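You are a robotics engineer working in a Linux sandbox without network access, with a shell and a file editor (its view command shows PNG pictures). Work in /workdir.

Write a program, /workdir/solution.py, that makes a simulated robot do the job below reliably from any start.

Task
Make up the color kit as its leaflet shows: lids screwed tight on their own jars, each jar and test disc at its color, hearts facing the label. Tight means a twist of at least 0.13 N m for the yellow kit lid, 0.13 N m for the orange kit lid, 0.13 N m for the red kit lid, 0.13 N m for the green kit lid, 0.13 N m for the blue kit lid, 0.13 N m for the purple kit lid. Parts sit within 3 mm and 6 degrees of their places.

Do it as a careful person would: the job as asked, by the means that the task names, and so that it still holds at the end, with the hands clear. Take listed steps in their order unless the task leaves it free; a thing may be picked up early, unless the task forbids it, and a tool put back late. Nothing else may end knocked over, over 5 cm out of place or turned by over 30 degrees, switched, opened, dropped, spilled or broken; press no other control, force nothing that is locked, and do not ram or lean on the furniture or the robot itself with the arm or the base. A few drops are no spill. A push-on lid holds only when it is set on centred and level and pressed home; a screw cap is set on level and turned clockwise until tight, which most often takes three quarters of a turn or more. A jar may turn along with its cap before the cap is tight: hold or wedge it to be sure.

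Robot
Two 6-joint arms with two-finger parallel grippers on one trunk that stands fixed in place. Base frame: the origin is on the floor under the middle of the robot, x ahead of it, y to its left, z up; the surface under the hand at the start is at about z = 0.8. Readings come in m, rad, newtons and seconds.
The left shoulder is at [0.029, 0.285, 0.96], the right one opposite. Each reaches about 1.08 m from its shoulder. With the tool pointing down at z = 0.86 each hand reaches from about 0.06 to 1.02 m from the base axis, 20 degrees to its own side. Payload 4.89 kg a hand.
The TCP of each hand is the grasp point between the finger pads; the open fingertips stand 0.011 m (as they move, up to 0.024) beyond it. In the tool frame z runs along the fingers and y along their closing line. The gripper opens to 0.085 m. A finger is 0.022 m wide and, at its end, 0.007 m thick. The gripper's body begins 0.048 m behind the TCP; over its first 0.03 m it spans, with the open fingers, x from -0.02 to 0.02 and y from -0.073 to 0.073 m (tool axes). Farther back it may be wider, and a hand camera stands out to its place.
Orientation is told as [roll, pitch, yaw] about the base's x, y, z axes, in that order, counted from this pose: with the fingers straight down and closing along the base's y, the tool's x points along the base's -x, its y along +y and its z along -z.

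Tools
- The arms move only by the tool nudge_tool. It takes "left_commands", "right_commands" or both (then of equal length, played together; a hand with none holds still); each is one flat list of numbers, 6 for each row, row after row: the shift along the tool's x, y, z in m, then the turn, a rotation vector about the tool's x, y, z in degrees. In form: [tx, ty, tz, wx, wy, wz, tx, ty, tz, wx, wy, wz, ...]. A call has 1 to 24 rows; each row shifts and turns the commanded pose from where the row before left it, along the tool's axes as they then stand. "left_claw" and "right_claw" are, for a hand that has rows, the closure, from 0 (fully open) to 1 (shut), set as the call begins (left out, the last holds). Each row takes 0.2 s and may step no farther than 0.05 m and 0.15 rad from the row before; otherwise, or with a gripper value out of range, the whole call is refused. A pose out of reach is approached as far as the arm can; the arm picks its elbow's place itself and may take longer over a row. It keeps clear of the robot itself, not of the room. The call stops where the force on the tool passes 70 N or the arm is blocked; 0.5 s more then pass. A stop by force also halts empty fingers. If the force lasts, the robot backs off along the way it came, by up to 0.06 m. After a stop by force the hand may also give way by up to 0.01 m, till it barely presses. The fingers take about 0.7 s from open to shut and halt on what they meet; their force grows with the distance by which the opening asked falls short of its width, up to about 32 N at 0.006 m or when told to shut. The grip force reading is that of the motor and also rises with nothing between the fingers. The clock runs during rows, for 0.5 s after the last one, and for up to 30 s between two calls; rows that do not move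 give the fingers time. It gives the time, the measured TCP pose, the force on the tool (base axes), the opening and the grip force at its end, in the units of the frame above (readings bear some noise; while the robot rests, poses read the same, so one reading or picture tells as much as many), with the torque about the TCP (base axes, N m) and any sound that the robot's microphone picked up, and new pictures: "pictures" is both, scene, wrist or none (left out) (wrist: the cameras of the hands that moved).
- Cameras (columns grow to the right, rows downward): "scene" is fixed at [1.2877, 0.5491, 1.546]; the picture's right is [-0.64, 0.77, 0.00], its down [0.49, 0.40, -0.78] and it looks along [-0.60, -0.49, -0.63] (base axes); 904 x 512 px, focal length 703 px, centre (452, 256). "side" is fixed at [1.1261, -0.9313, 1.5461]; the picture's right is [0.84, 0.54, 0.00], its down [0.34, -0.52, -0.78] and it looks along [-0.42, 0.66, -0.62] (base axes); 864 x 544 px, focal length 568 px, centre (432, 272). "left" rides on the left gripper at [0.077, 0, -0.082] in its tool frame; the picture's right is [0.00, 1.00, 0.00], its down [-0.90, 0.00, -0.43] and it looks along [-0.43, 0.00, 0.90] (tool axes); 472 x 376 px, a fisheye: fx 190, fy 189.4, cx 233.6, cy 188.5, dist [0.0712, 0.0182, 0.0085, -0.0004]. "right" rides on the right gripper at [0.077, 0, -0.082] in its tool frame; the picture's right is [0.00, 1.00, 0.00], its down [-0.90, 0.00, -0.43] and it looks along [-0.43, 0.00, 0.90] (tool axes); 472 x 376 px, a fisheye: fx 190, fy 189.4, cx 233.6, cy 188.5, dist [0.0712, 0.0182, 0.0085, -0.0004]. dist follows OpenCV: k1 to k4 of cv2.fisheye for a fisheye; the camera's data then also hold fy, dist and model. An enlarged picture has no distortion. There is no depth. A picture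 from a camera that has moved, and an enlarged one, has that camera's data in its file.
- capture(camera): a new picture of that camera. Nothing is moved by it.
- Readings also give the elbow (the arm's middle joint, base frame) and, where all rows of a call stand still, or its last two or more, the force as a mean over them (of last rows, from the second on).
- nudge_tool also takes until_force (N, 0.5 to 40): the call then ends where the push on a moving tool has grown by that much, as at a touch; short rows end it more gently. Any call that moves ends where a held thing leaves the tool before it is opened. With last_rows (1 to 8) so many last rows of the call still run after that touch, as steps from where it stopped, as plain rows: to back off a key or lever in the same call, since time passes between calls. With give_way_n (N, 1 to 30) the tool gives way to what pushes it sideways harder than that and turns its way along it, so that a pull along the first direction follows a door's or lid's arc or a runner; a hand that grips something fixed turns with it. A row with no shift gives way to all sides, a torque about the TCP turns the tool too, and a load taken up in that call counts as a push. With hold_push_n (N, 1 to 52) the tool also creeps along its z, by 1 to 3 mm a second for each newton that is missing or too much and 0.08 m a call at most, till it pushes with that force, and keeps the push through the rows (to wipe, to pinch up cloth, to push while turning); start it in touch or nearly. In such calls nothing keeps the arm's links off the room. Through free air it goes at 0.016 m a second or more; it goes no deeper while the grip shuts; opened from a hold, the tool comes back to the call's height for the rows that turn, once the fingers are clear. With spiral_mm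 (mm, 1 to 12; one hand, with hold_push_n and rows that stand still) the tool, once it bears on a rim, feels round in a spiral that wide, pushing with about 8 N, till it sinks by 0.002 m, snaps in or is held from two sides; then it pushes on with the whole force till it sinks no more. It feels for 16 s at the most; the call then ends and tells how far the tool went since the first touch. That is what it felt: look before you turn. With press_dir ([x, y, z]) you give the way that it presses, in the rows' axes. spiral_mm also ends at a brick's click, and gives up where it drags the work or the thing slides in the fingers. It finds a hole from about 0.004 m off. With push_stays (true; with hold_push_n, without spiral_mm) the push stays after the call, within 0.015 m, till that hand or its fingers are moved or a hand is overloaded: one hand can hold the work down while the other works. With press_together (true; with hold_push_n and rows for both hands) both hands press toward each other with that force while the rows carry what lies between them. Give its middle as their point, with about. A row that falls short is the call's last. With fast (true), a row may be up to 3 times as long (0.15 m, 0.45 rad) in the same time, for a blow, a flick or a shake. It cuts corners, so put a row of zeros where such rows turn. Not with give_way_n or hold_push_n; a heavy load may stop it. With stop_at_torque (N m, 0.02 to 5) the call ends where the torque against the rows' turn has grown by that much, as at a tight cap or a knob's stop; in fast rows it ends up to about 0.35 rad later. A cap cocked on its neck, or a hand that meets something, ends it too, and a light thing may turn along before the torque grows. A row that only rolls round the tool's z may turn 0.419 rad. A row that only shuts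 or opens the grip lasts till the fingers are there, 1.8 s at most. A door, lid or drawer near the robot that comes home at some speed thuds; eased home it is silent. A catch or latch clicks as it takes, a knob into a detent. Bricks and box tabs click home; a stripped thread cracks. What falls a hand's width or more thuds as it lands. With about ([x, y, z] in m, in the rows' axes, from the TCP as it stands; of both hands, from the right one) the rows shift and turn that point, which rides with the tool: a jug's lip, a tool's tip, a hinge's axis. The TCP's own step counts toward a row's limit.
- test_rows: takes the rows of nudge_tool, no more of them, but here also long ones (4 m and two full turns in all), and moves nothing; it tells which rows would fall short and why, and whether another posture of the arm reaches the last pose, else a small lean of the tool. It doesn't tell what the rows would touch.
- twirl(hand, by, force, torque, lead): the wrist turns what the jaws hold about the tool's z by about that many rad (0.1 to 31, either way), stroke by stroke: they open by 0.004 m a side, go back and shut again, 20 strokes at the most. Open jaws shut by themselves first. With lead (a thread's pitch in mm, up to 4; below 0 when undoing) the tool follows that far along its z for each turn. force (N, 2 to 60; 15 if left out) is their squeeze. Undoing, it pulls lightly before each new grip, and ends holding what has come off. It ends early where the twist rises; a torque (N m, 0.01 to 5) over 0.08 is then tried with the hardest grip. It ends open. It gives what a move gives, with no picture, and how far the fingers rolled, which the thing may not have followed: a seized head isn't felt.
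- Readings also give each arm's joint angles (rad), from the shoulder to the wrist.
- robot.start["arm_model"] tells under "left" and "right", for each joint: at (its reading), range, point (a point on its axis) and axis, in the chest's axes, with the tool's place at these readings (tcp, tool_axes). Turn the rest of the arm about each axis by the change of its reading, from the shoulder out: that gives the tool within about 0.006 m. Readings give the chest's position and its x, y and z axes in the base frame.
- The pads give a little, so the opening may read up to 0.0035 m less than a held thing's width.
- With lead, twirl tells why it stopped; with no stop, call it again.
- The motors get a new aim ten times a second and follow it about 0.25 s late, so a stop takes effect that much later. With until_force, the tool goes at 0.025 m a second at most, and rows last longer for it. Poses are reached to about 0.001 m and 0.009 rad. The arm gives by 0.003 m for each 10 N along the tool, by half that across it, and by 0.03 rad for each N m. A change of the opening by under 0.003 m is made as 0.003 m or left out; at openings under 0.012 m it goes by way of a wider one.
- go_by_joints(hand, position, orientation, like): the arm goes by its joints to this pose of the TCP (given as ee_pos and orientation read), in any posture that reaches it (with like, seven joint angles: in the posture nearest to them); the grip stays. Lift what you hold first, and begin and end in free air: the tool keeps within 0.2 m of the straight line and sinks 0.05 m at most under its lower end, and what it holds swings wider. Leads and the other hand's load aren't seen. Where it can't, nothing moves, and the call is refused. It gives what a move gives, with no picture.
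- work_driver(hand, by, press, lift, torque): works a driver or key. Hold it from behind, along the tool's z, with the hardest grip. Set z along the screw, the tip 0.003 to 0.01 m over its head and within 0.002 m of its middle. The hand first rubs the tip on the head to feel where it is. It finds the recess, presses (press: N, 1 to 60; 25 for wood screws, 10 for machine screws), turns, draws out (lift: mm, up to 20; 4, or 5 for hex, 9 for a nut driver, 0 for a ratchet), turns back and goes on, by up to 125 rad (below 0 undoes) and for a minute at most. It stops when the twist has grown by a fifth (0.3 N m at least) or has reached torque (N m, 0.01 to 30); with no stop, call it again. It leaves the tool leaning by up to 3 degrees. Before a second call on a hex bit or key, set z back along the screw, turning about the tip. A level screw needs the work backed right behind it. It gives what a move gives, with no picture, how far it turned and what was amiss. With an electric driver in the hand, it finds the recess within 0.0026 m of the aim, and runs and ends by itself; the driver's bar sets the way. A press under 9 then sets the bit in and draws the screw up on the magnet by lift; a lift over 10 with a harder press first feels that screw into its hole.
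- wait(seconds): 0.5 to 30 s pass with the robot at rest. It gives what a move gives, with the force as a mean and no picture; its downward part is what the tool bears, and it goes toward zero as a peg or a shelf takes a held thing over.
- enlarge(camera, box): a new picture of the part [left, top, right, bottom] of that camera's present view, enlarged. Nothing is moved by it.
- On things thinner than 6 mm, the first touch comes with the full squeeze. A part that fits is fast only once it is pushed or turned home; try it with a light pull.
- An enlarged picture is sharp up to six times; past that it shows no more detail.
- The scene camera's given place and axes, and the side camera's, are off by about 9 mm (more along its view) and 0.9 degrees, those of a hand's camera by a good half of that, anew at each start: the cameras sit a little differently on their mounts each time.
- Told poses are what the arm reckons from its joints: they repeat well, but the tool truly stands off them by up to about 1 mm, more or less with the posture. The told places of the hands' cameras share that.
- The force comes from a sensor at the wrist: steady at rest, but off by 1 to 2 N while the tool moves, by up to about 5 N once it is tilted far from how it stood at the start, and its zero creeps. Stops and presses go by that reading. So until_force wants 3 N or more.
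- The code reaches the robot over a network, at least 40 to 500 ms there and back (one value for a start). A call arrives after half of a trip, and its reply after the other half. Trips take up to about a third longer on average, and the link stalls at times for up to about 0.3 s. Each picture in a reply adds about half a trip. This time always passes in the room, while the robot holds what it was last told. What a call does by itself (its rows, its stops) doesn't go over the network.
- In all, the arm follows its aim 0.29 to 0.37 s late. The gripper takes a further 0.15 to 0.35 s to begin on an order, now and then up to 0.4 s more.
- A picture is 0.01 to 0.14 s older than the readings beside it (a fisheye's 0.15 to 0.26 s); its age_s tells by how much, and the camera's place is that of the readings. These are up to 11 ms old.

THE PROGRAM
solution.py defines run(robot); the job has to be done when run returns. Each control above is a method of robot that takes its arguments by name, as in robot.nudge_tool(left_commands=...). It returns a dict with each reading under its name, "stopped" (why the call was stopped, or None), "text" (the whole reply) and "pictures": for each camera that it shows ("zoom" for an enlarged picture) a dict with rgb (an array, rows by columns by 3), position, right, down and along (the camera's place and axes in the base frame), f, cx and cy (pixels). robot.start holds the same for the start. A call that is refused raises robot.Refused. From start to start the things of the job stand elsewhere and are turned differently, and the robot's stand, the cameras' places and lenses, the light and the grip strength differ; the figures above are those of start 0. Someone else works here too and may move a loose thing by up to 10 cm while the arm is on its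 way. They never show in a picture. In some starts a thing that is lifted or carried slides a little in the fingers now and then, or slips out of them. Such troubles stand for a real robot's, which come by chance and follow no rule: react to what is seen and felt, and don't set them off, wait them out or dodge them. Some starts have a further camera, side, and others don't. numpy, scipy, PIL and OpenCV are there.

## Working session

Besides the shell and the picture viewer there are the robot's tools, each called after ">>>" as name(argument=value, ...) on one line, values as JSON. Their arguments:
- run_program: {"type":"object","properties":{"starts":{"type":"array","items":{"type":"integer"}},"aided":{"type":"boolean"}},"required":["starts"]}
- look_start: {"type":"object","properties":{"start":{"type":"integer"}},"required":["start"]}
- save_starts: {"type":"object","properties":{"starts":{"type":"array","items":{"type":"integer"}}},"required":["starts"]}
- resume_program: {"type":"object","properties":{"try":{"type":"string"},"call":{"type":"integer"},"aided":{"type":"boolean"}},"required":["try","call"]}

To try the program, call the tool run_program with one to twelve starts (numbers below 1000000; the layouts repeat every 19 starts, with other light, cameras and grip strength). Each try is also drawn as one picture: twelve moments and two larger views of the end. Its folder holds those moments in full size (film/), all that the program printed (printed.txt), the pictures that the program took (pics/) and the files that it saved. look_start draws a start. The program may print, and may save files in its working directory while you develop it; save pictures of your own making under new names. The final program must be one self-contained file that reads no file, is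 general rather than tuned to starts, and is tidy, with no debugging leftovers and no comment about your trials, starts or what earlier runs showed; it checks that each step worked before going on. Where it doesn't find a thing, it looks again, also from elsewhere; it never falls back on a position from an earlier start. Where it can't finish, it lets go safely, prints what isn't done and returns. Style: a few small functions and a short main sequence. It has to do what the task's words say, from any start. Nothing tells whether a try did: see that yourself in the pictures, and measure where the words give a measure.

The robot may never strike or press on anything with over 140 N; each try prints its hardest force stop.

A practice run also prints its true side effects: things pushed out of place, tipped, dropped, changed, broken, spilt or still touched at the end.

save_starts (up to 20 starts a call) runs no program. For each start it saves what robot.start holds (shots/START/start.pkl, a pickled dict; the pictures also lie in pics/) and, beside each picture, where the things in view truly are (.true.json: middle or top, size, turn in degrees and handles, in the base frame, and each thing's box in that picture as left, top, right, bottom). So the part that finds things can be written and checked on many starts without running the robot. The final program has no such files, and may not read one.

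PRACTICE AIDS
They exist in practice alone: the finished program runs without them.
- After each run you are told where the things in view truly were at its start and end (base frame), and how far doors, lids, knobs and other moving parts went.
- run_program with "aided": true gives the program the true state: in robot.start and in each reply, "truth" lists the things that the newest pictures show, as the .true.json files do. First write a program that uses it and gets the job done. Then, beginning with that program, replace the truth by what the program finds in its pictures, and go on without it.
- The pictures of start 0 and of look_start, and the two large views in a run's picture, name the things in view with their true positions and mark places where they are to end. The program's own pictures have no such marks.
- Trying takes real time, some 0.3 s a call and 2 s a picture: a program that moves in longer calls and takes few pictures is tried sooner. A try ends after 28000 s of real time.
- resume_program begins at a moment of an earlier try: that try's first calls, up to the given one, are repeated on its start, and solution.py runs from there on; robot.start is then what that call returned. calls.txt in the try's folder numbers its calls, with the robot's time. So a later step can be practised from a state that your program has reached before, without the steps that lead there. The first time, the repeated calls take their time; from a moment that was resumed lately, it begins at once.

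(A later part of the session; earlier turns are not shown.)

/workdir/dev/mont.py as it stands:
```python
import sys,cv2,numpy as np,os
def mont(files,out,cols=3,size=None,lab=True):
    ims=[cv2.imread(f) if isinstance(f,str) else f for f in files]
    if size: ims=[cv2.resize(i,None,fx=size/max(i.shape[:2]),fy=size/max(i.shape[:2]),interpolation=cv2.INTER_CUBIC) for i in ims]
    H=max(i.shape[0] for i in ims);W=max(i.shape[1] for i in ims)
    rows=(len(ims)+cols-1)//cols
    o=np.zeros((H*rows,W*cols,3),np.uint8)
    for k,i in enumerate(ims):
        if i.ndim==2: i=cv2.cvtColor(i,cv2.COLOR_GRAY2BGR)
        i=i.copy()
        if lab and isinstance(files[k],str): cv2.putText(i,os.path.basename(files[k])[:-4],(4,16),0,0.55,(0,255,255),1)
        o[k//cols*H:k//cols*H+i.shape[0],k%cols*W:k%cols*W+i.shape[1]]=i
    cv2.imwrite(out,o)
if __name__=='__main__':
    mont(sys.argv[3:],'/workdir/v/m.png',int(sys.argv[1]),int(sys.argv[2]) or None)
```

>>> run_program(starts=[4,7,8,13,14,18], aided=true)

```text
start 4: the program ran to its end; ended at 635 s after 324 calls; force stops 0; side effects: none; picture: runs/018_start4/film.png
truly, at the start (base frame, m): color kit rack middle [0.499, 0.054, 0.813], turned -86.0 degrees; yellow kit jar middle [0.477, 0.303, 0.82], turned -90.0 degrees; yellow test disc middle [0.488, -0.233, 0.826], turned -90.0 degrees; orange kit jar middle [0.566, 0.218, 0.82], turned -146.0 degrees; orange test disc middle [0.548, -0.233, 0.826], turned -90.0 degrees; red kit jar middle [0.488, 0.411, 0.82], turned -143.0 degrees; red test disc middle [0.488, -0.123, 0.826], turned -90.0 degrees; green kit jar middle [0.581, 0.387, 0.82], turned -94.0 degrees; green test disc middle [0.548, -0.178, 0.826], turned -90.0 degrees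; blue kit jar middle [0.477, 0.231, 0.82], turned -90.0 degrees; blue test disc middle [0.548, -0.123, 0.826], turned -90.0 degrees; purple kit jar middle [0.545, 0.303, 0.82], turned -90.0 degrees; purple test disc middle [0.488, -0.178, 0.826], turned -90.0 degrees; green kit bottle middle [0.579, -0.308, 0.834], turned 28.0 degrees; graphite block middle [0.496, -0.306, 0.812], turned 81.0 degrees; yellow kit lid middle [0.374, -0.113, 0.811], turned -160.0 degrees
truly, at the end (base frame, m): color kit rack middle [0.503, 0.054, 0.813], turned -86.0 degrees; yellow kit jar middle [0.479, 0.302, 0.82], turned -90.0 degrees; yellow test disc middle [0.514, 0.138, 0.827], turned -86.0 degrees; orange kit jar middle [0.568, 0.217, 0.82], turned -146.0 degrees; orange test disc middle [0.517, 0.084, 0.827], turned -84.0 degrees; red kit jar middle [0.49, 0.41, 0.82], turned -143.0 degrees; red test disc middle [0.521, 0.028, 0.827], turned -87.0 degrees; green kit jar middle [0.583, 0.386, 0.82], turned -94.0 degrees; green test disc middle [0.487, 0.112, 0.822], turned -105.0 degrees; blue kit jar middle [0.479, 0.23, 0.82], turned -90.0 degrees; blue test disc middle [0.439, 0.078, 0.827], turned -85.0 degrees; purple kit jar middle [0.547, 0.302, 0.82], turned -90.0 degrees; purple test disc middle [0.445, 0.02, 0.827], turned -87.0 degrees; green kit bottle middle [0.559, -0.03, 0.839], turned 117.0 degrees; graphite block middle [0.481, -0.037, 0.824], turned 95.0 degrees; yellow kit lid middle [0.377, -0.114, 0.811], turned -160.0 degrees
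green disc: not in the fingers
green disc: not found
green disc: not found
red disc: not in the fingers
['green disc']

start 7: the program ran to its end; ended at 568 s after 284 calls; force stops 0; side effects: none; picture: runs/018_start7/film.png
truly, at the start (base frame, m): color kit rack middle [0.617, -0.055, 0.813], turned 176.0 degrees; yellow kit jar middle [0.627, 0.203, 0.82], turned -90.0 degrees; yellow test disc middle [0.638, -0.333, 0.826], turned -90.0 degrees; orange kit jar middle [0.695, 0.131, 0.82], turned -90.0 degrees; orange test disc middle [0.698, -0.333, 0.826], turned -90.0 degrees; red kit jar middle [0.665, 0.343, 0.818], turned -58.0 degrees; red test disc middle [0.638, -0.223, 0.826], turned -90.0 degrees; green kit jar middle [0.738, 0.27, 0.819], turned -67.0 degrees; green test disc middle [0.698, -0.278, 0.826], turned -90.0 degrees; blue kit jar middle [0.627, 0.131, 0.82], turned -90.0 degrees; blue test disc middle [0.698, -0.223, 0.826], turned -90.0 degrees; purple kit jar middle [0.695, 0.203, 0.82], turned -90.0 degrees; purple test disc middle [0.638, -0.278, 0.826], turned -90.0 degrees; green kit bottle middle [0.654, -0.401, 0.834], turned -112.0 degrees; graphite block middle [0.587, -0.402, 0.812], turned -87.0 degrees; yellow kit lid middle [0.561, -0.22, 0.811], turned -113.0 degrees
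truly, at the end (base frame, m): color kit rack middle [0.612, -0.05, 0.813], turned 175.0 degrees; yellow kit jar middle [0.627, 0.203, 0.82], turned -90.0 degrees; yellow test disc middle [0.696, -0.075, 0.827], turned 176.0 degrees; orange kit jar middle [0.695, 0.131, 0.82], turned -90.0 degrees; orange test disc middle [0.639, -0.069, 0.827], turned 176.0 degrees; red kit jar middle [0.665, 0.344, 0.817], turned -58.0 degrees; red test disc middle [0.584, -0.064, 0.827], turned 174.0 degrees; green kit jar middle [0.738, 0.271, 0.819], turned -67.0 degrees; green test disc middle [0.702, 0.004, 0.827], turned 175.0 degrees; blue kit jar middle [0.627, 0.131, 0.82], turned -90.0 degrees; blue test disc middle [0.645, 0.009, 0.827], turned 176.0 degrees; purple kit jar middle [0.695, 0.203, 0.82], turned -90.0 degrees; purple test disc middle [0.588, 0.014, 0.827], turned 175.0 degrees; green kit bottle middle [0.52, -0.09, 0.839], turned -122.0 degrees; graphite block middle [0.525, -0.012, 0.826], turned 175.0 degrees; yellow kit lid middle [0.561, -0.22, 0.811], turned -113.0 degrees
graphite block: not in the fingers
graphite block: the fingers met something
graphite block: the fingers met something
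['graphite block']

start 8: the program ran to its end; ended at 458 s after 258 calls; force stops 0; side effects: none; picture: runs/018_start8/film.png
truly, at the start (base frame, m): color kit rack middle [0.683, 0.003, 0.813], turned -90.0 degrees; yellow kit jar middle [0.683, 0.256, 0.82], turned -90.0 degrees; yellow test disc middle [0.694, -0.28, 0.826], turned -90.0 degrees; orange kit jar middle [0.751, 0.184, 0.82], turned -90.0 degrees; orange test disc middle [0.754, -0.28, 0.826], turned -90.0 degrees; red kit jar middle [0.682, 0.328, 0.82], turned -90.0 degrees; red test disc middle [0.694, -0.17, 0.826], turned -90.0 degrees; green kit jar middle [0.768, 0.35, 0.82], turned 17.0 degrees; green test disc middle [0.754, -0.225, 0.826], turned -90.0 degrees; blue kit jar middle [0.683, 0.184, 0.82], turned -90.0 degrees; blue test disc middle [0.754, -0.17, 0.826], turned -90.0 degrees; purple kit jar middle [0.751, 0.256, 0.82], turned -90.0 degrees; purple test disc middle [0.694, -0.225, 0.826], turned -90.0 degrees; green kit bottle middle [0.744, -0.345, 0.834], turned -90.0 degrees; graphite block middle [0.644, -0.35, 0.812], turned -87.0 degrees; yellow kit lid middle [0.617, -0.168, 0.811], turned -113.0 degrees
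truly, at the end (base frame, m): color kit rack middle [0.684, 0.003, 0.813], turned -90.0 degrees; yellow kit jar middle [0.683, 0.256, 0.82], turned -90.0 degrees; yellow test disc middle [0.702, 0.088, 0.827], turned -90.0 degrees; orange kit jar middle [0.751, 0.184, 0.82], turned -90.0 degrees; orange test disc middle [0.702, 0.032, 0.827], turned -91.0 degrees; red kit jar middle [0.683, 0.328, 0.82], turned -90.0 degrees; red test disc middle [0.701, -0.024, 0.827], turned -91.0 degrees; green kit jar middle [0.768, 0.35, 0.82], turned 17.0 degrees; green test disc middle [0.623, 0.088, 0.827], turned -90.0 degrees; blue kit jar middle [0.683, 0.184, 0.82], turned -90.0 degrees; blue test disc middle [0.623, 0.03, 0.827], turned -90.0 degrees; purple kit jar middle [0.751, 0.256, 0.82], turned -90.0 degrees; purple test disc middle [0.623, -0.025, 0.827], turned -90.0 degrees; green kit bottle middle [0.733, -0.085, 0.839], turned -4.0 degrees; graphite block middle [0.655, -0.086, 0.824], turned -90.0 degrees; yellow kit lid middle [0.617, -0.168, 0.811], turned -113.0 degrees
[]

start 13: the program ran to its end; ended at 425 s after 257 calls; force stops 0; side effects: none; picture: runs/018_start13/film.png
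truly, at the start (base frame, m): color kit rack middle [0.546, -0.033, 0.813], turned -98.0 degrees; yellow kit jar middle [0.564, 0.205, 0.82], turned -28.0 degrees; yellow test disc middle [0.596, -0.324, 0.826], turned -89.0 degrees; orange kit jar middle [0.644, 0.141, 0.82], turned -89.0 degrees; orange test disc middle [0.656, -0.323, 0.826], turned -89.0 degrees; red kit jar middle [0.573, 0.283, 0.82], turned -89.0 degrees; red test disc middle [0.594, -0.214, 0.826], turned -89.0 degrees; green kit jar middle [0.648, 0.3, 0.82], turned 27.0 degrees; green test disc middle [0.655, -0.268, 0.826], turned -89.0 degrees; blue kit jar middle [0.576, 0.14, 0.82], turned -89.0 degrees; blue test disc middle [0.654, -0.213, 0.826], turned -89.0 degrees; purple kit jar middle [0.684, 0.209, 0.819], turned 140.0 degrees; purple test disc middle [0.595, -0.269, 0.826], turned -89.0 degrees; green kit bottle middle [0.688, -0.404, 0.834], turned 104.0 degrees; graphite block middle [0.546, -0.394, 0.812], turned -86.0 degrees; yellow kit lid middle [0.479, -0.198, 0.811], turned 104.0 degrees
truly, at the end (base frame, m): color kit rack middle [0.546, -0.033, 0.813], turned -98.0 degrees; yellow kit jar middle [0.564, 0.205, 0.82], turned -28.0 degrees; yellow test disc middle [0.574, 0.05, 0.827], turned -98.0 degrees; orange kit jar middle [0.644, 0.141, 0.82], turned -89.0 degrees; orange test disc middle [0.566, -0.006, 0.827], turned -98.0 degrees; red kit jar middle [0.573, 0.284, 0.82], turned -89.0 degrees; red test disc middle [0.559, -0.064, 0.827], turned -98.0 degrees; green kit jar middle [0.648, 0.3, 0.82], turned 27.0 degrees; green test disc middle [0.496, 0.06, 0.827], turned -98.0 degrees; blue kit jar middle [0.576, 0.14, 0.82], turned -89.0 degrees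; blue test disc middle [0.487, 0.003, 0.827], turned -97.0 degrees; purple kit jar middle [0.684, 0.209, 0.819], turned 141.0 degrees; purple test disc middle [0.481, -0.051, 0.827], turned -98.0 degrees; green kit bottle middle [0.581, -0.126, 0.839], turned 178.0 degrees; graphite block middle [0.504, -0.117, 0.824], turned -98.0 degrees; yellow kit lid middle [0.479, -0.198, 0.811], turned 104.0 degrees
graphite block: the fingers met something
[]

start 14: the program ran to its end; ended at 427 s after 248 calls; force stops 0; side effects: none; picture: runs/018_start14/film.png
truly, at the start (base frame, m): color kit rack middle [0.526, 0.03, 0.813], turned -176.0 degrees; yellow kit jar middle [0.519, 0.309, 0.82], turned -82.0 degrees; yellow test disc middle [0.538, -0.283, 0.826], turned -90.0 degrees; orange kit jar middle [0.595, 0.181, 0.82], turned -90.0 degrees; orange test disc middle [0.598, -0.283, 0.826], turned -90.0 degrees; red kit jar middle [0.532, 0.393, 0.817], turned -89.0 degrees; red test disc middle [0.538, -0.173, 0.826], turned -90.0 degrees; green kit jar middle [0.612, 0.332, 0.82], turned 81.0 degrees; green test disc middle [0.598, -0.228, 0.826], turned -90.0 degrees; blue kit jar middle [0.527, 0.181, 0.82], turned -90.0 degrees; blue test disc middle [0.598, -0.173, 0.826], turned -90.0 degrees; purple kit jar middle [0.595, 0.253, 0.82], turned -90.0 degrees; purple test disc middle [0.538, -0.228, 0.826], turned -90.0 degrees; green kit bottle middle [0.606, -0.361, 0.834], turned -173.0 degrees; graphite block middle [0.487, -0.352, 0.812], turned -87.0 degrees; yellow kit lid middle [0.478, -0.122, 0.811], turned 2.0 degrees
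truly, at the end (base frame, m): color kit rack middle [0.527, 0.03, 0.813], turned -176.0 degrees; yellow kit jar middle [0.519, 0.309, 0.82], turned -82.0 degrees; yellow test disc middle [0.613, 0.019, 0.827], turned -176.0 degrees; orange kit jar middle [0.595, 0.181, 0.82], turned -90.0 degrees; orange test disc middle [0.557, 0.015, 0.827], turned -176.0 degrees; red kit jar middle [0.532, 0.393, 0.817], turned -89.0 degrees; red test disc middle [0.501, 0.012, 0.827], turned -176.0 degrees; green kit jar middle [0.612, 0.332, 0.82], turned 81.0 degrees; green test disc middle [0.607, 0.097, 0.827], turned -176.0 degrees; blue kit jar middle [0.527, 0.181, 0.82], turned -90.0 degrees; blue test disc middle [0.551, 0.094, 0.827], turned -176.0 degrees; purple kit jar middle [0.595, 0.253, 0.82], turned -90.0 degrees; purple test disc middle [0.495, 0.09, 0.827], turned -176.0 degrees; green kit bottle middle [0.442, -0.024, 0.839], turned -174.0 degrees; graphite block middle [0.436, 0.054, 0.824], turned -177.0 degrees; yellow kit lid middle [0.478, -0.122, 0.811], turned 2.0 degrees
[]

start 18: the program ran to its end; ended at 408 s after 249 calls; force stops 0; side effects: none; picture: runs/018_start18/film.png
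truly, at the start (base frame, m): color kit rack middle [0.674, -0.034, 0.813], turned -90.0 degrees; yellow kit jar middle [0.627, 0.203, 0.82], turned -90.0 degrees; yellow test disc middle [0.638, -0.333, 0.826], turned -90.0 degrees; orange kit jar middle [0.673, 0.136, 0.82], turned -144.0 degrees; orange test disc middle [0.698, -0.333, 0.826], turned -90.0 degrees; red kit jar middle [0.615, 0.316, 0.82], turned 28.0 degrees; red test disc middle [0.638, -0.223, 0.826], turned -90.0 degrees; green kit jar middle [0.725, 0.272, 0.82], turned 157.0 degrees; green test disc middle [0.698, -0.278, 0.826], turned -90.0 degrees; blue kit jar middle [0.602, 0.128, 0.82], turned 9.0 degrees; blue test disc middle [0.698, -0.223, 0.826], turned -90.0 degrees; purple kit jar middle [0.695, 0.203, 0.82], turned -90.0 degrees; purple test disc middle [0.638, -0.278, 0.826], turned -90.0 degrees; green kit bottle middle [0.687, -0.398, 0.834], turned -90.0 degrees; graphite block middle [0.587, -0.402, 0.812], turned -87.0 degrees; yellow kit lid middle [0.548, -0.135, 0.811], turned -138.0 degrees
truly, at the end (base frame, m): color kit rack middle [0.676, -0.034, 0.813], turned -90.0 degrees; yellow kit jar middle [0.627, 0.203, 0.82], turned -90.0 degrees; yellow test disc middle [0.692, 0.052, 0.827], turned -89.0 degrees; orange kit jar middle [0.673, 0.136, 0.82], turned -144.0 degrees; orange test disc middle [0.693, -0.004, 0.827], turned -90.0 degrees; red kit jar middle [0.615, 0.316, 0.82], turned 28.0 degrees; red test disc middle [0.693, -0.062, 0.827], turned -90.0 degrees; green kit jar middle [0.725, 0.272, 0.82], turned 157.0 degrees; green test disc middle [0.614, 0.05, 0.827], turned -89.0 degrees; blue kit jar middle [0.602, 0.128, 0.82], turned 9.0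 degrees; blue test disc middle [0.614, -0.007, 0.827], turned -90.0 degrees; purple kit jar middle [0.695, 0.203, 0.82], turned -90.0 degrees; purple test disc middle [0.614, -0.063, 0.827], turned -90.0 degrees; green kit bottle middle [0.725, -0.121, 0.839], turned -4.0 degrees; graphite block middle [0.646, -0.123, 0.824], turned -89.0 degrees; yellow kit lid middle [0.548, -0.135, 0.811], turned -138.0 degrees
[]
```

```bash
cd /workdir; for s in 4 7 13; do echo "--- $s"; grep -v "sight\|  rack" runs/018_start$s/log.txt | cut -c1-190 | awk -v s=$s '/== /{p=0} (s==4&&/== (green|red) disc/)||(s!=4&&/== graphite/){p=1} p' | head -60; done
```

```text
--- 4
[89] == green disc clock 159.7 real 432
[99]     l [4] [556.7, -165.5, 848.5] y85.5 t35.2 F [-0.8, -0.3, -2.2] Tz 0.06 w 0.0137  
[100]     l [] [556.8, -165.5, 848.6] y85.5 t35.2 F [-0.7, -0.8, -2.1] Tz 0.05 w 0.0016  
[101]   grasp left [557.2, -165.5, 848.1] y85.7 t35.0 reach 0.68
[102]   DISC after pick ([556.0, -178.0, 846.0], -94.0, 6)
[106]     l [] [463.8, 127.3, 903.6] y65.7 t22.4 F [-0.1, 0.4, -1.2] Tz 0.0 w 0.0 row 6 (): the held thing left the tool;  
[108]     l [] [431.4, 147.8, 896.4] y93.7 t32.0 F [-0.8, -1.1, -2.0] Tz 0.05 w 0.0108  
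[109] !! green disc: not in the fingers
[110]     l [] [430.4, 162.4, 920.2] y93.7 t32.0 F [-0.2, -0.5, -2.0] Tz 0.0 w 0.014  
[114]   seated green disc False None
[136] !! green disc: not found
[137]     l [] [569.8, 303.5, 1049.5] y0.0 t0.1 F [-0.9, 0.1, -0.9] Tz -0.01 w 0.0144  
[142]   seated green disc False None
[164] !! green disc: not found
[165]     l [] [568.4, 303.8, 1050.0] y0.1 t0.2 F [-1.2, -0.2, -0.2] Tz 0.0 w 0.014  
[165] == red disc clock 290.3 real 748
[176]     l [4] [502.0, -106.5, 848.6] y85.6 t34.8 F [-0.8, 0.5, -1.2] Tz 0.06 w 0.0137  
[177]     l [] [502.0, -106.5, 848.7] y85.6 t34.8 F [-0.7, 0.5, -1.2] Tz 0.06 w 0.0016  
[178]     l [] [502.0, -106.8, 868.9] y85.6 t34.8 F [-0.2, 0.1, -1.9] Tz -0.01 w 0.0 row 2 (): the held thing left the tool;  
[179] !! red disc: not in the fingers
[180]     l [] [502.1, -106.8, 868.8] y85.6 t34.8 F [0.0, 0.2, -1.8] Tz -0.01 w 0.014  
[185]   seated red disc False None
[197]     l [4] [505.2, -107.4, 849.7] y84.3 t35.2 F [-0.8, 0.1, -1.1] Tz 0.06 w 0.0137  
[198]     l [] [505.3, -107.3, 849.7] y84.3 t35.2 F [-0.9, 0.2, -1.2] Tz 0.07 w 0.0016  
[199]   grasp left [505.2, -107.5, 848.6] y83.9 t35.0 reach 0.61
[200]   DISC after pick ([504.0, -120.0, 845.0], -96.0, 6)
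[205]     l [4] [516.8, 41.9, 852.8] y93.5 t35.0 F [-0.4, 0.3, -1.2] Tz 0.06 w 0.0016 row 16 (): F by as much as was asked; th 
[206]     l [8] [517.3, 42.1, 852.7] y93.4 t35.5 F [-2.3, 0.4, 8.3] Tz 0.06 w 0.0016  
[206]   insert True
[207]   DISC after insert ([518.0, 27.0, 827.0], -87.0, 8)
[208]     l [] [517.2, 42.1, 852.7] y93.4 t35.5 F [-0.9, -0.1, -1.3] Tz 0.09 w 0.0108  
[213]   seated red disc True [-1.8 -1.5 -0.6]
--- 7
[197] == graphite block clock 374.1 real 1288
[207]     r [4] [586.5, -396.0, 829.4] y-86.8 t15.2 F [-0.4, 0.2, 0.4] Tz 0.01 w 0.0851  
[208]     r [] [587.8, -395.2, 833.1] y-87.0 t15.2 F [0.7, 1.4, 8.2] Tz 0.08 w 0.0695  
[209]   grasp right [586.3, -396.1, 829.7] y-87.0 t15.0 reach 0.54
[214]     r [4] [534.8, -13.9, 848.2] y175.0 t15.0 F [-0.1, 0.3, 0.5] Tz 0.03 w 0.0695 row 14 (): F by as much as was asked; th 
[215]     r [8] [537.7, -14.3, 854.6] y175.0 t15.0 F [0.0, 0.8, 1.9] Tz -0.01 w 0.0 row 8 (): the held thing left the tool;  
[216]     r [8, 3] [536.9, -13.2, 853.4] y174.2 t15.2 F [-2.1, -0.9, 9.2] Tz 0.04 w 0.0  ['the right tool went since the first touch: [-0.0009, 0.0013, -0.0012]']
[216]   insert False
[221]     r [] [529.7, -12.4, 886.5] y175.1 t14.9 F [-0.3, 0.2, 0.3] Tz 0.03 w 0.0788  
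[222] !! graphite block: not in the fingers
[223]     r [] [539.2, -13.1, 919.9] y175.1 t14.9 F [0.1, 0.5, 0.4] Tz 0.02 w 0.0851  
[227]   seated graphite block False None
[241]     r [4] [519.4, -4.1, 834.5] y-4.9 t15.2 F [-0.3, -0.1, 1.0] Tz -0.02 w 0.0851 row 16 (): F by as much as was asked; th 
[241] !! graphite block: the fingers met something
[242]     r [] [519.4, -4.0, 834.5] y-4.9 t15.2 F [-0.6, -0.6, 1.0] Tz -0.01 w 0.0851  
[247]   seated graphite block False None
[256]     r [4] [518.4, -3.1, 841.8] y-5.4 t14.9 F [-0.3, 0.0, -0.5] Tz -0.03 w 0.0851 row 15 (): F by as much as was asked; th 
[256] !! graphite block: the fingers met something
[257]     r [] [518.3, -3.1, 842.2] y-5.4 t14.9 F [-0.3, 0.2, -0.6] Tz -0.04 w 0.0851  
--- 13
[190] == graphite block clock 307.7 real 918
[200]     r [4] [545.8, -388.5, 831.1] y-85.6 t15.0 F [1.3, 1.0, 0.1] Tz -0.03 w 0.0852 row 16 (): F by as much as was asked; th 
[200] !! graphite block: the fingers met something
[201]     r [] [545.8, -388.5, 831.2] y-85.6 t15.0 F [1.0, 0.7, 0.6] Tz -0.03 w 0.0852  
[206]   seated graphite block False None
[218]     r [4] [590.7, -371.5, 829.4] y-85.2 t15.1 F [1.2, 0.7, -0.3] Tz -0.06 w 0.0852  
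[219]     r [] [590.6, -371.4, 829.6] y-85.2 t15.1 F [0.8, 0.8, 0.1] Tz -0.04 w 0.0701  
[220]   grasp right [591.2, -371.1, 829.5] y-85.1 t15.0 reach 0.55
[225]     r [4] [504.6, -112.5, 841.7] y-97.7 t14.9 F [1.8, 0.6, 0.8] Tz -0.08 w 0.0701 row 17 (): F by as much as was asked; th 
[225]   insert True
[226]     r [] [504.6, -112.5, 841.7] y-97.7 t14.9 F [1.5, 0.5, 0.2] Tz -0.06 w 0.0792  
[231]   seated graphite block True [-0.4  1.6  0.1]
```

View /workdir/runs/018_start4/film.png

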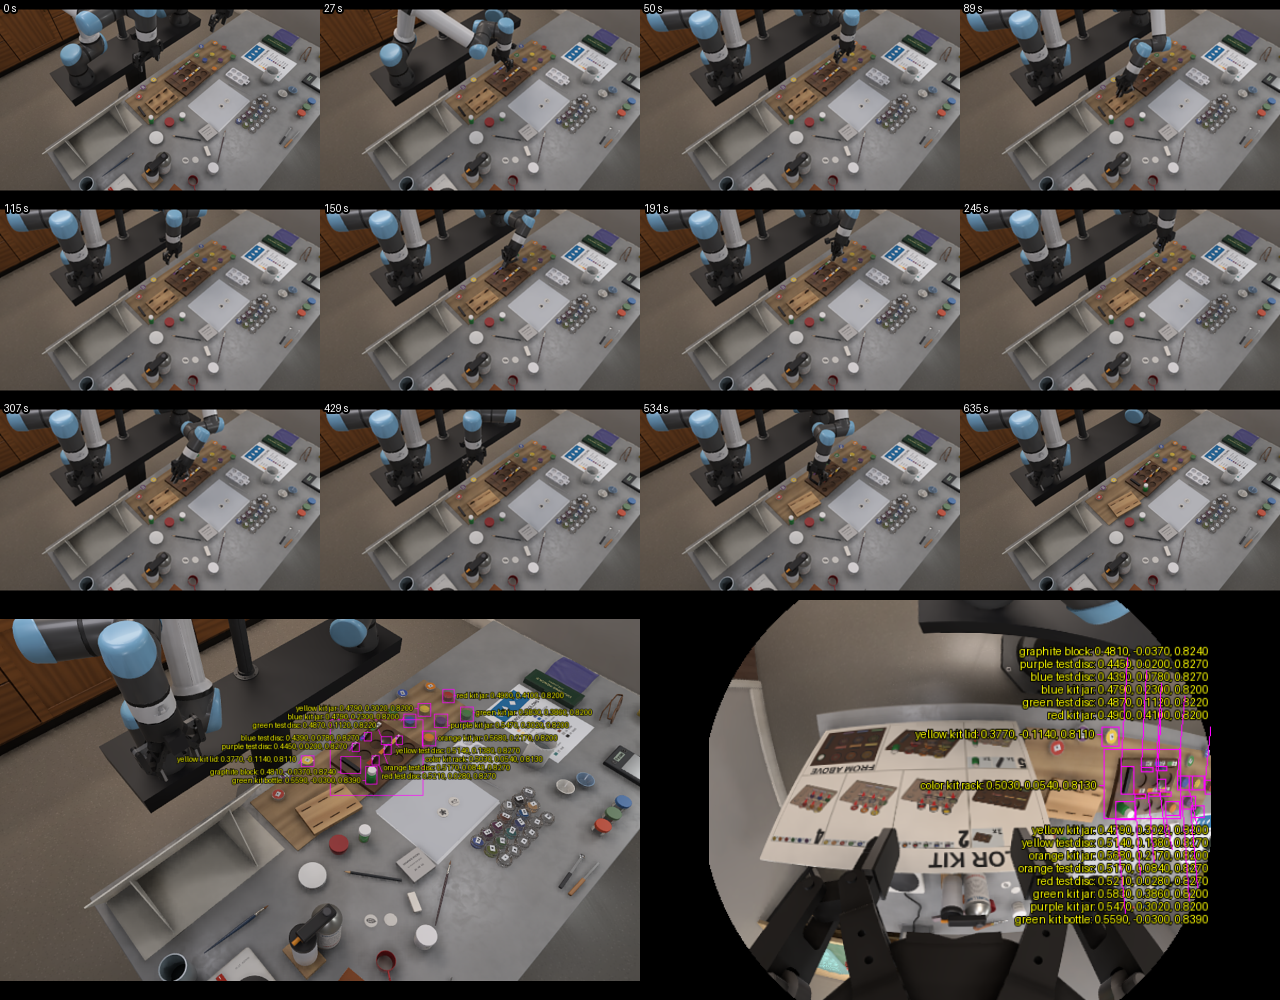

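```bash
cd /workdir; awk '/== graphite/{p=1} p' runs/018_start7/log.txt | cut -c1-170 | head -16; for s in 4 8 14 18; do echo "--- $s"; awk '/== graphite/{p=1} p' runs/018_start$s/log.txt | grep -v "  rack" | cut -c1-150 | grep -v "true"| grep -v "seated\|insert\|=="; done; grep -h "seated" runs/018_start*/log.txt | grep -c True;  grep -h "sight" runs/018_start7/log.txt | awk '{printf "%s ",$3}'
```

```text
[197] == graphite block clock 374.1 real 1288
[201]   sight 1.4 [586.0, -400.7, 811.5] y3.0 t0.0  ('true', [587.0, -402.0, 812.0], -87.0, 0)
[202]   sight 0.3 [768.1, -306.2, 811.6] y-137.5 t0.0  ('true', [587.0, -402.0, 812.0], -87.0, 0)
[205]   sight 1.2 [586.5, -400.2, 812.8] y3.0 t0.0  ('true', [587.0, -402.0, 812.0], -87.0, 0)
[207]     r [4] [586.5, -396.0, 829.4] y-86.8 t15.2 F [-0.4, 0.2, 0.4] Tz 0.01 w 0.0851  
[208]     r [] [587.8, -395.2, 833.1] y-87.0 t15.2 F [0.7, 1.4, 8.2] Tz 0.08 w 0.0695  
[209]   grasp right [586.3, -396.1, 829.7] y-87.0 t15.0 reach 0.54
[212]   rack [616.5, -51.2, 821.0] y-94.9 t0.0 ([0.617, -0.052, 0.813], 175.0)
[214]     r [4] [534.8, -13.9, 848.2] y175.0 t15.0 F [-0.1, 0.3, 0.5] Tz 0.03 w 0.0695 row 14 (): F by as much as was asked; th 
[215]     r [8] [537.7, -14.3, 854.6] y175.0 t15.0 F [0.0, 0.8, 1.9] Tz -0.01 w 0.0 row 8 (): the held thing left the tool;  
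[216]     r [8, 3] [536.9, -13.2, 853.4] y174.2 t15.2 F [-2.1, -0.9, 9.2] Tz 0.04 w 0.0  ['the right tool went since the first touch: [-0.0009, 0.0013, -0.0012]']
[216]   insert False
[219]   rack [611.3, -49.6, 821.0] y-94.8 t0.0 ([0.612, -0.051, 0.813], 175.0)
[221]     r [] [529.7, -12.4, 886.5] y175.1 t14.9 F [-0.3, 0.2, 0.3] Tz 0.03 w 0.0788  
[222] !! graphite block: not in the fingers
[223]     r [] [539.2, -13.1, 919.9] y175.1 t14.9 F [0.1, 0.5, 0.4] Tz 0.02 w 0.0851  
--- 4
[271]     l [4] [496.6, -301.4, 829.5] y-99.1 t15.3 F [-0.8, 0.1, 0.2] Tz 0.03 w 0.0848  
[272]     l [] [496.6, -301.3, 829.9] y-99.1 t15.3 F [-0.5, 0.5, -0.4] Tz 0.01 w 0.07  
[273]   grasp left [497.0, -301.2, 829.9] y-99.3 t15.0 reach 0.80
[278]     l [4] [474.7, -31.1, 844.7] y-86.4 t15.1 F [0.0, 0.0, 0.3] Tz 0.0 w 0.07 row 15 (): F by as much as was asked; th 
[279]     l [8] [475.3, -31.1, 843.8] y-86.5 t15.3 F [-2.4, 2.2, 8.7] Tz -0.06 w 0.07  
[280]     l [8, 3] [476.9, -33.8, 842.8] y-86.3 t15.0 F [2.5, 5.1, 7.1] Tz 0.04 w 0.07  ['the left tool went since the first touch: [0.0017, -0.0028, 
[285]     l [4] [476.1, -33.7, 843.6] y-86.3 t15.3 F [-0.5, 0.4, 0.1] Tz 0.02 w 0.07 row 16 (): F by as much as was asked; th 
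[286]     l [8] [476.4, -33.8, 843.4] y-86.3 t14.9 F [-3.7, 2.0, 7.1] Tz 0.04 w 0.07  
[287]     l [8, 3] [480.1, -31.9, 842.6] y-85.4 t15.0 F [-5.7, 3.7, 7.7] Tz 0.05 w 0.07  ['the left tool went since the first touch: [0.0035, 0.0019, 
[288]     l [] [480.1, -32.1, 842.6] y-85.4 t14.9 F [0.0, 0.3, -0.8] Tz -0.01 w 0.0788  
[307]     r [4] [582.4, -286.5, 850.2] y90.1 t55.3 F [0.1, 1.0, -0.6] Tz 0.03 w 0.0425  
[308]     r [4] [582.3, -292.9, 845.8] y90.1 t55.3 F [-0.3, 1.1, -0.5] Tz 0.11 w 0.0425  
[309]     r [] [582.4, -292.8, 845.9] y90.1 t55.3 F [-0.1, 1.2, -0.4] Tz 0.11 w 0.0272  
[310]   grasp right [582.6, -294.2, 844.9] y90.1 t55.1 reach 0.62
[315]     r [4] [542.5, -30.2, 859.6] y179.3 t54.8 F [-0.2, 2.0, -0.7] Tz -0.13 w 0.0272 row 12 (): F by as much as was asked; th 
[316]     r [8] [542.6, -30.2, 851.0] y179.3 t55.3 F [-0.6, 1.6, 8.2] Tz -0.14 w 0.0272  
[317]     r [] [542.6, -30.2, 851.0] y179.3 t55.3 F [-0.2, 1.8, -0.4] Tz -0.11 w 0.0373  
[324] !! ['green disc']
--- 8
[215]     r [4] [644.2, -345.1, 828.7] y-87.1 t15.0 F [1.0, -1.1, 0.6] Tz -0.04 w 0.0851  
[216]     r [] [644.0, -345.0, 828.8] y-87.1 t14.9 F [1.2, -1.0, 0.6] Tz -0.05 w 0.07  
[217]   grasp right [645.0, -345.2, 829.3] y-87.1 t15.0 reach 0.61
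[222]     r [4] [655.2, -81.4, 843.0] y-90.5 t14.8 F [1.0, -1.6, -0.3] Tz -0.07 w 0.07 row 17 (): F by as much as was asked; th 
[223]     r [8] [655.0, -81.1, 840.3] y-90.5 t14.8 F [0.7, -0.6, 9.3] Tz -0.05 w 0.07  
[224]     r [] [654.9, -81.2, 840.3] y-90.5 t14.8 F [1.1, -1.2, -0.1] Tz -0.06 w 0.0792  
[242]     r [4] [744.9, -327.9, 846.4] y89.9 t54.4 F [2.9, -3.1, 0.5] Tz -0.39 w 0.0431  
[243]     r [4] [745.3, -331.6, 844.1] y89.9 t54.4 F [2.6, -4.1, 1.0] Tz -0.35 w 0.0431  
[244]     r [] [745.4, -331.7, 843.9] y89.9 t54.4 F [2.2, -3.6, 0.7] Tz -0.32 w 0.0277  
[245]   grasp right [745.1, -330.4, 844.7] y89.9 t54.7 reach 0.75
[250]     r [4] [718.8, -83.6, 849.0] y174.9 t55.1 F [4.2, -2.9, 3.0] Tz 0.28 w 0.0277 row 18 (): F by as much as was asked; th 
[251]     r [] [718.8, -83.7, 849.0] y175.3 t55.1 F [4.0, -3.8, 2.7] Tz 0.37 w 0.0367  
[258] !! []
--- 14
[210]     l [4] [486.0, -347.8, 829.0] y-87.1 t14.8 F [0.5, 0.2, 0.2] Tz 0.03 w 0.0853  
[211]     l [] [485.8, -347.5, 829.1] y-87.1 t14.8 F [0.8, 0.4, 0.1] Tz 0.01 w 0.0698  
[212]   grasp left [486.4, -347.1, 829.2] y-87.3 t15.0 reach 0.83
[217]     l [4] [441.3, 54.6, 842.4] y-176.8 t15.0 F [0.3, -0.5, -0.6] Tz 0.01 w 0.0698 row 17 (): F by as much as was asked; th 
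[218]     l [] [441.3, 54.5, 842.4] y-176.8 t15.0 F [0.1, -0.5, -0.5] Tz 0.01 w 0.0788  
[228]     l [] [578.2, -289.3, 998.8] y-73.7 t0.2 F [0.1, 0.2, -0.5] Tz 0.02 w 0.0698  ['left hand out of reach, approached as far as the arm can: row
[229]     l [] [586.7, -297.2, 968.7] y-79.7 t0.4 F [-0.3, -0.3, -0.6] Tz 0.02 w 0.0698  ['left hand out of reach, approached as far as the arm can: r
[232]     l [4] [606.2, -343.7, 846.1] y89.7 t55.0 F [2.6, 1.3, -0.2] Tz -0.2 w 0.0428  
[233]     l [4] [606.8, -346.6, 844.5] y89.7 t55.0 F [2.5, 1.0, 0.0] Tz -0.22 w 0.0428  
[234]     l [] [606.9, -346.5, 844.5] y89.7 t55.0 F [2.6, 1.2, -0.2] Tz -0.2 w 0.0277  
[235]   grasp left [605.7, -345.8, 844.5] y89.6 t54.8 reach 0.78
[240]     l [4] [442.8, -9.4, 849.1] y88.6 t55.3 F [2.7, 0.5, -0.5] Tz -0.21 w 0.0277 row 18 (): F by as much as was asked; th 
[241]     l [] [442.8, -9.4, 849.1] y88.6 t55.3 F [2.9, 0.6, -0.3] Tz -0.25 w 0.0371  
[248] !! []
--- 18
[208]     r [4] [587.3, -395.8, 828.0] y-87.1 t14.9 F [0.9, 0.6, -1.1] Tz -0.02 w 0.0851  
[209]     r [] [587.3, -395.8, 828.3] y-86.9 t15.0 F [0.2, 0.6, -0.9] Tz -0.04 w 0.0701  
[210]   grasp right [587.6, -395.4, 828.6] y-86.9 t15.0 reach 0.55
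[215]     r [4] [644.0, -115.7, 840.6] y-89.7 t14.9 F [0.1, -0.5, -0.7] Tz -0.01 w 0.0701 row 18 (): F by as much as was asked; th 
[216]     r [] [644.0, -115.7, 840.6] y-89.7 t14.9 F [0.3, -0.5, -1.0] Tz -0.01 w 0.0787  
[231]     r [4] [687.6, -377.1, 846.9] y89.5 t55.1 F [0.8, -1.6, 0.2] Tz -0.09 w 0.0429  
[232]     r [4] [687.8, -380.2, 845.1] y89.5 t55.1 F [1.3, -1.6, 0.2] Tz -0.16 w 0.0429  
[233]     r [] [688.1, -380.4, 844.9] y89.5 t55.1 F [1.6, -1.5, -0.2] Tz -0.21 w 0.0275  
[234]   grasp right [687.9, -380.8, 844.3] y89.6 t54.9 reach 0.68
[239]     r [4] [708.2, -117.9, 859.0] y175.2 t54.8 F [0.2, -0.2, -0.6] Tz 0.12 w 0.0275 row 13 (): F by as much as was asked; th 
[240]     r [8] [707.6, -117.8, 858.0] y175.0 t55.4 F [-1.8, -3.2, 7.0] Tz 0.09 w 0.0275  
[241]     r [8, 3] [708.7, -118.7, 849.5] y175.2 t54.5 F [0.6, 0.0, 0.5] Tz 0.08 w 0.0275 row 2 (): it sank and bears again, or is ['the right tool we
[242]     r [] [708.7, -118.7, 849.4] y175.3 t54.4 F [0.6, 0.1, -0.9] Tz 0.07 w 0.0365  
[249] !! []
46
0.3 0.3 0.2 1.8 1.2 1.3 1.9 1.5 1.3 0.3 1.8 1.4 1.1 0.3 1.8 0.2 1.5 1.2 1.8 1.5 1.2 0.2 1.9 1.6 1.3 1.4 0.3 1.2 1.0 0.9 0.2 1.2 1.1 0.9 1.2 1.1 1.3 0.7 1.2 1.4 
```

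```bash
cd /workdir; grep -n "left the tool" runs/017_start*/log.txt | cut -c1-200 | grep -v "w 0.02[0-9]" ; awk '/== graphite/{p=1} p' runs/017_start4/log.txt | head -16 | cut -c1-180; python3 dev/mont.py 4 330 runs/018_start7/p020[0-9].png runs/018_start7/p021[0-9].png runs/018_start7/p022[0-9].png
```

```text
runs/017_start4/log.txt:591:[992]     r [] [531.3, -73.6, 929.7] y-3.8 t6.9 F [-0.9, 0.7, -0.2] Tz 0.05 w 0.0 row 6 (): the held thing left the tool;  ['hardest press of base, trunk or arm so far: 67 
[974] == graphite block clock 1876.2 real 5046
[975]     r [] [470.8, 128.4, 1000.2] y1.5 t0.1 F [-0.4, 0.9, -0.2] Tz 0.02 w 0.0704  ['hardest press of base, trunk or arm so far: 67 N', 'stops so far: 1']
[976]     r [] [452.0, -154.1, 999.6] y-0.0 t0.2 F [-0.5, 0.2, -0.3] Tz 0.04 w 0.0851  ['hardest press of base, trunk or arm so far: 67 N', 'stops so far: 1']
[978]   sight 0.9 [503.4, -286.0, 810.1] y-11.1 t0.1  ('true', [502.0, -285.0, 812.0], 79.0, 0)
[979]     r [] [452.1, -153.8, 1099.7] y-0.0 t0.2 F [-0.6, 0.1, -0.2] Tz 0.02 w 0.0851  ['hardest press of base, trunk or arm so far: 67 N', 'stops so far: 1']
[980]     r [] [582.0, -164.1, 1100.1] y0.1 t0.3 F [-0.7, -0.2, 0.5] Tz 0.05 w 0.0851  ['hardest press of base, trunk or arm so far: 67 N', 'stops so far: 1']
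[982]   sight 1.0 [502.3, -284.6, 814.0] y-11.0 t0.0  ('true', [502.0, -285.0, 812.0], 79.0, 0)
[983]   sight 0.4 [700.4, -330.9, 811.1] y-60.6 t1.1  ('true', [502.0, -285.0, 812.0], 79.0, 0)
[984]     r [] [501.9, -239.4, 1100.4] y-90.2 t0.5 F [-0.7, 0.5, 0.7] Tz 0.02 w 0.0704  ['hardest press of base, trunk or arm so far: 67 N', 'stops so far: 1']
[985]     r [] [501.5, -239.1, 898.9] y-90.2 t0.2 F [-0.3, -0.8, -0.5] Tz 0.04 w 0.0704  ['hardest press of base, trunk or arm so far: 67 N', 'stops so far: 1']
[986]   sight 1.1 [502.5, -284.5, 813.1] y-11.0 t0.1  ('true', [502.0, -285.0, 812.0], 79.0, 0)
[987]     r [] [537.3, -281.3, 890.0] y-10.6 t16.6 F [-0.5, 0.0, -1.7] Tz 0.02 w 0.0268  ['hardest press of base, trunk or arm so far: 67 N', 'stops so far: 1']
[988]     r [4] [521.9, -285.1, 838.0] y-11.2 t17.1 F [0.2, -0.7, -0.2] Tz 0.03 w 0.0268  ['hardest press of base, trunk or arm so far: 67 N', 'stops so far: 1']
[989]     r [] [521.9, -285.0, 838.0] y-11.2 t17.1 F [-0.1, -0.5, -0.1] Tz 0.02 w 0.0124  ['hardest press of base, trunk or arm so far: 67 N', 'stops so far: 1']
[990]     r [] [521.9, -285.5, 878.0] y-11.2 t16.8 F [-0.3, 0.1, -1.1] Tz 0.01 w 0.0124  ['hardest press of base, trunk or arm so far: 67 N', 'stops so far: 1']
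[991]     r [] [521.6, -285.1, 929.8] y-11.1 t16.9 F [-0.6, -1.5, -2.9] Tz -0.09 w 0.0124  ['hardest press of base, trunk or arm so far: 67 N', 'stops so far: 1']
```

```bash
cd /workdir; awk '/== green bottle/{p=1} p' runs/018_start7/log.txt | grep sight | cut -c1-150 | head -4; sed -n '207,209p' runs/018_start7/calls.txt | cut -c1-400; for s in 4 7 8 13 14 18; do awk '/== graphite/{p=1} /== green b/{p=0} p' runs/018_start$s/log.txt | grep "sight [12]\|sight 0.[89]" | cut -c1-120 | head -4; echo; done; python3 dev/mont.py 4 330 runs/018_start7/p0205.png runs/018_start7/p0227.png runs/018_start4/p0269.png runs/018_start8/p0213.png runs/018_start8/p0229.png runs/018_start18/p0206.png runs/018_start14/p0208.png runs/018_start13/p0231.png
```

```text
[262]   sight 1.3 [655.3, -399.5, 835.5] y105.4 t1.1  ('true', [656.0, -402.0, 834.0], -111.0, 0)
[263]   sight 0.7 [817.3, -271.1, 831.7] y176.0 t24.5  ('true', [656.0, -402.0, 834.0], -111.0, 0)
[266]   sight 1.2 [655.4, -400.4, 834.7] y90.8 t0.3  ('true', [656.0, -402.0, 834.0], -111.0, 0)
[282]   sight 1.4 [520.2, -88.6, 839.7] y-89.4 t2.6  ('true', [520.0, -90.0, 839.0], -122.0, 0)
207 391.3 s nudge_tool
208 393.8 s nudge_tool
209 395.1 s nudge_tool
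[266]   sight 1.3 [495.4, -305.5, 812.5] y-9.4 t0.0  ('true', [496.0, -306.0, 812.0], 81.0, 0)
[269]   sight 1.6 [496.3, -305.3, 813.0] y-9.3 t0.1  ('true', [496.0, -306.0, 812.0], 81.0, 0)
[293]   sight 1.0 [480.9, -37.9, 824.5] y-175.8 t0.0  ('true', [480.0, -37.0, 824.0], 95.0, 0)

[201]   sight 1.4 [586.0, -400.7, 811.5] y3.0 t0.0  ('true', [587.0, -402.0, 812.0], -87.0, 0)
[205]   sight 1.2 [586.5, -400.2, 812.8] y3.0 t0.0  ('true', [587.0, -402.0, 812.0], -87.0, 0)
[227]   sight 1.0 [525.3, -9.5, 821.6] y84.7 t1.8  ('true', [524.0, -13.0, 826.0], 175.0, 18)
[231]   sight 0.9 [529.0, -1.2, 810.3] y-94.9 t0.0  ('true', [524.0, -13.0, 826.0], 175.0, 18)

[210]   sight 1.5 [645.3, -349.5, 811.5] y3.2 t0.0  ('true', [644.0, -349.0, 812.0], -87.0, 0)
[213]   sight 1.5 [645.2, -349.3, 812.4] y2.9 t0.0  ('true', [644.0, -349.0, 812.0], -87.0, 0)
[229]   sight 1.5 [655.9, -86.8, 823.7] y179.7 t0.0  ('true', [655.0, -86.0, 824.0], -90.0, 0)

[195]   sight 1.5 [545.5, -394.5, 811.5] y4.1 t0.1  ('true', [546.0, -394.0, 812.0], -86.0, 0)
[198]   sight 1.6 [545.7, -393.7, 811.8] y4.2 t0.1  ('true', [546.0, -394.0, 812.0], -86.0, 0)
[213]   sight 1.6 [590.7, -375.3, 814.1] y5.1 t0.0  ('true', [592.0, -376.0, 812.0], -85.0, 0)
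[216]   sight 1.6 [591.5, -375.2, 812.6] y4.9 t0.0  ('true', [592.0, -376.0, 812.0], -85.0, 0)

[205]   sight 1.4 [486.7, -351.6, 811.8] y2.9 t0.1  ('true', [487.0, -352.0, 812.0], -87.0, 0)
[208]   sight 1.6 [486.6, -351.2, 812.3] y2.7 t0.0  ('true', [487.0, -352.0, 812.0], -87.0, 0)
[223]   sight 1.4 [436.5, 54.1, 823.9] y93.2 t0.0  ('true', [436.0, 54.0, 824.0], -177.0, 0)

[203]   sight 1.5 [586.9, -398.4, 813.3] y3.2 t0.0  ('true', [587.0, -402.0, 812.0], -87.0, 0)
[206]   sight 1.6 [587.8, -399.5, 811.7] y3.1 t0.0  ('true', [587.0, -402.0, 812.0], -87.0, 0)
[221]   sight 1.4 [644.8, -121.6, 825.2] y-178.7 t1.6  ('true', [644.0, -122.0, 824.0], -90.0, 0)
```

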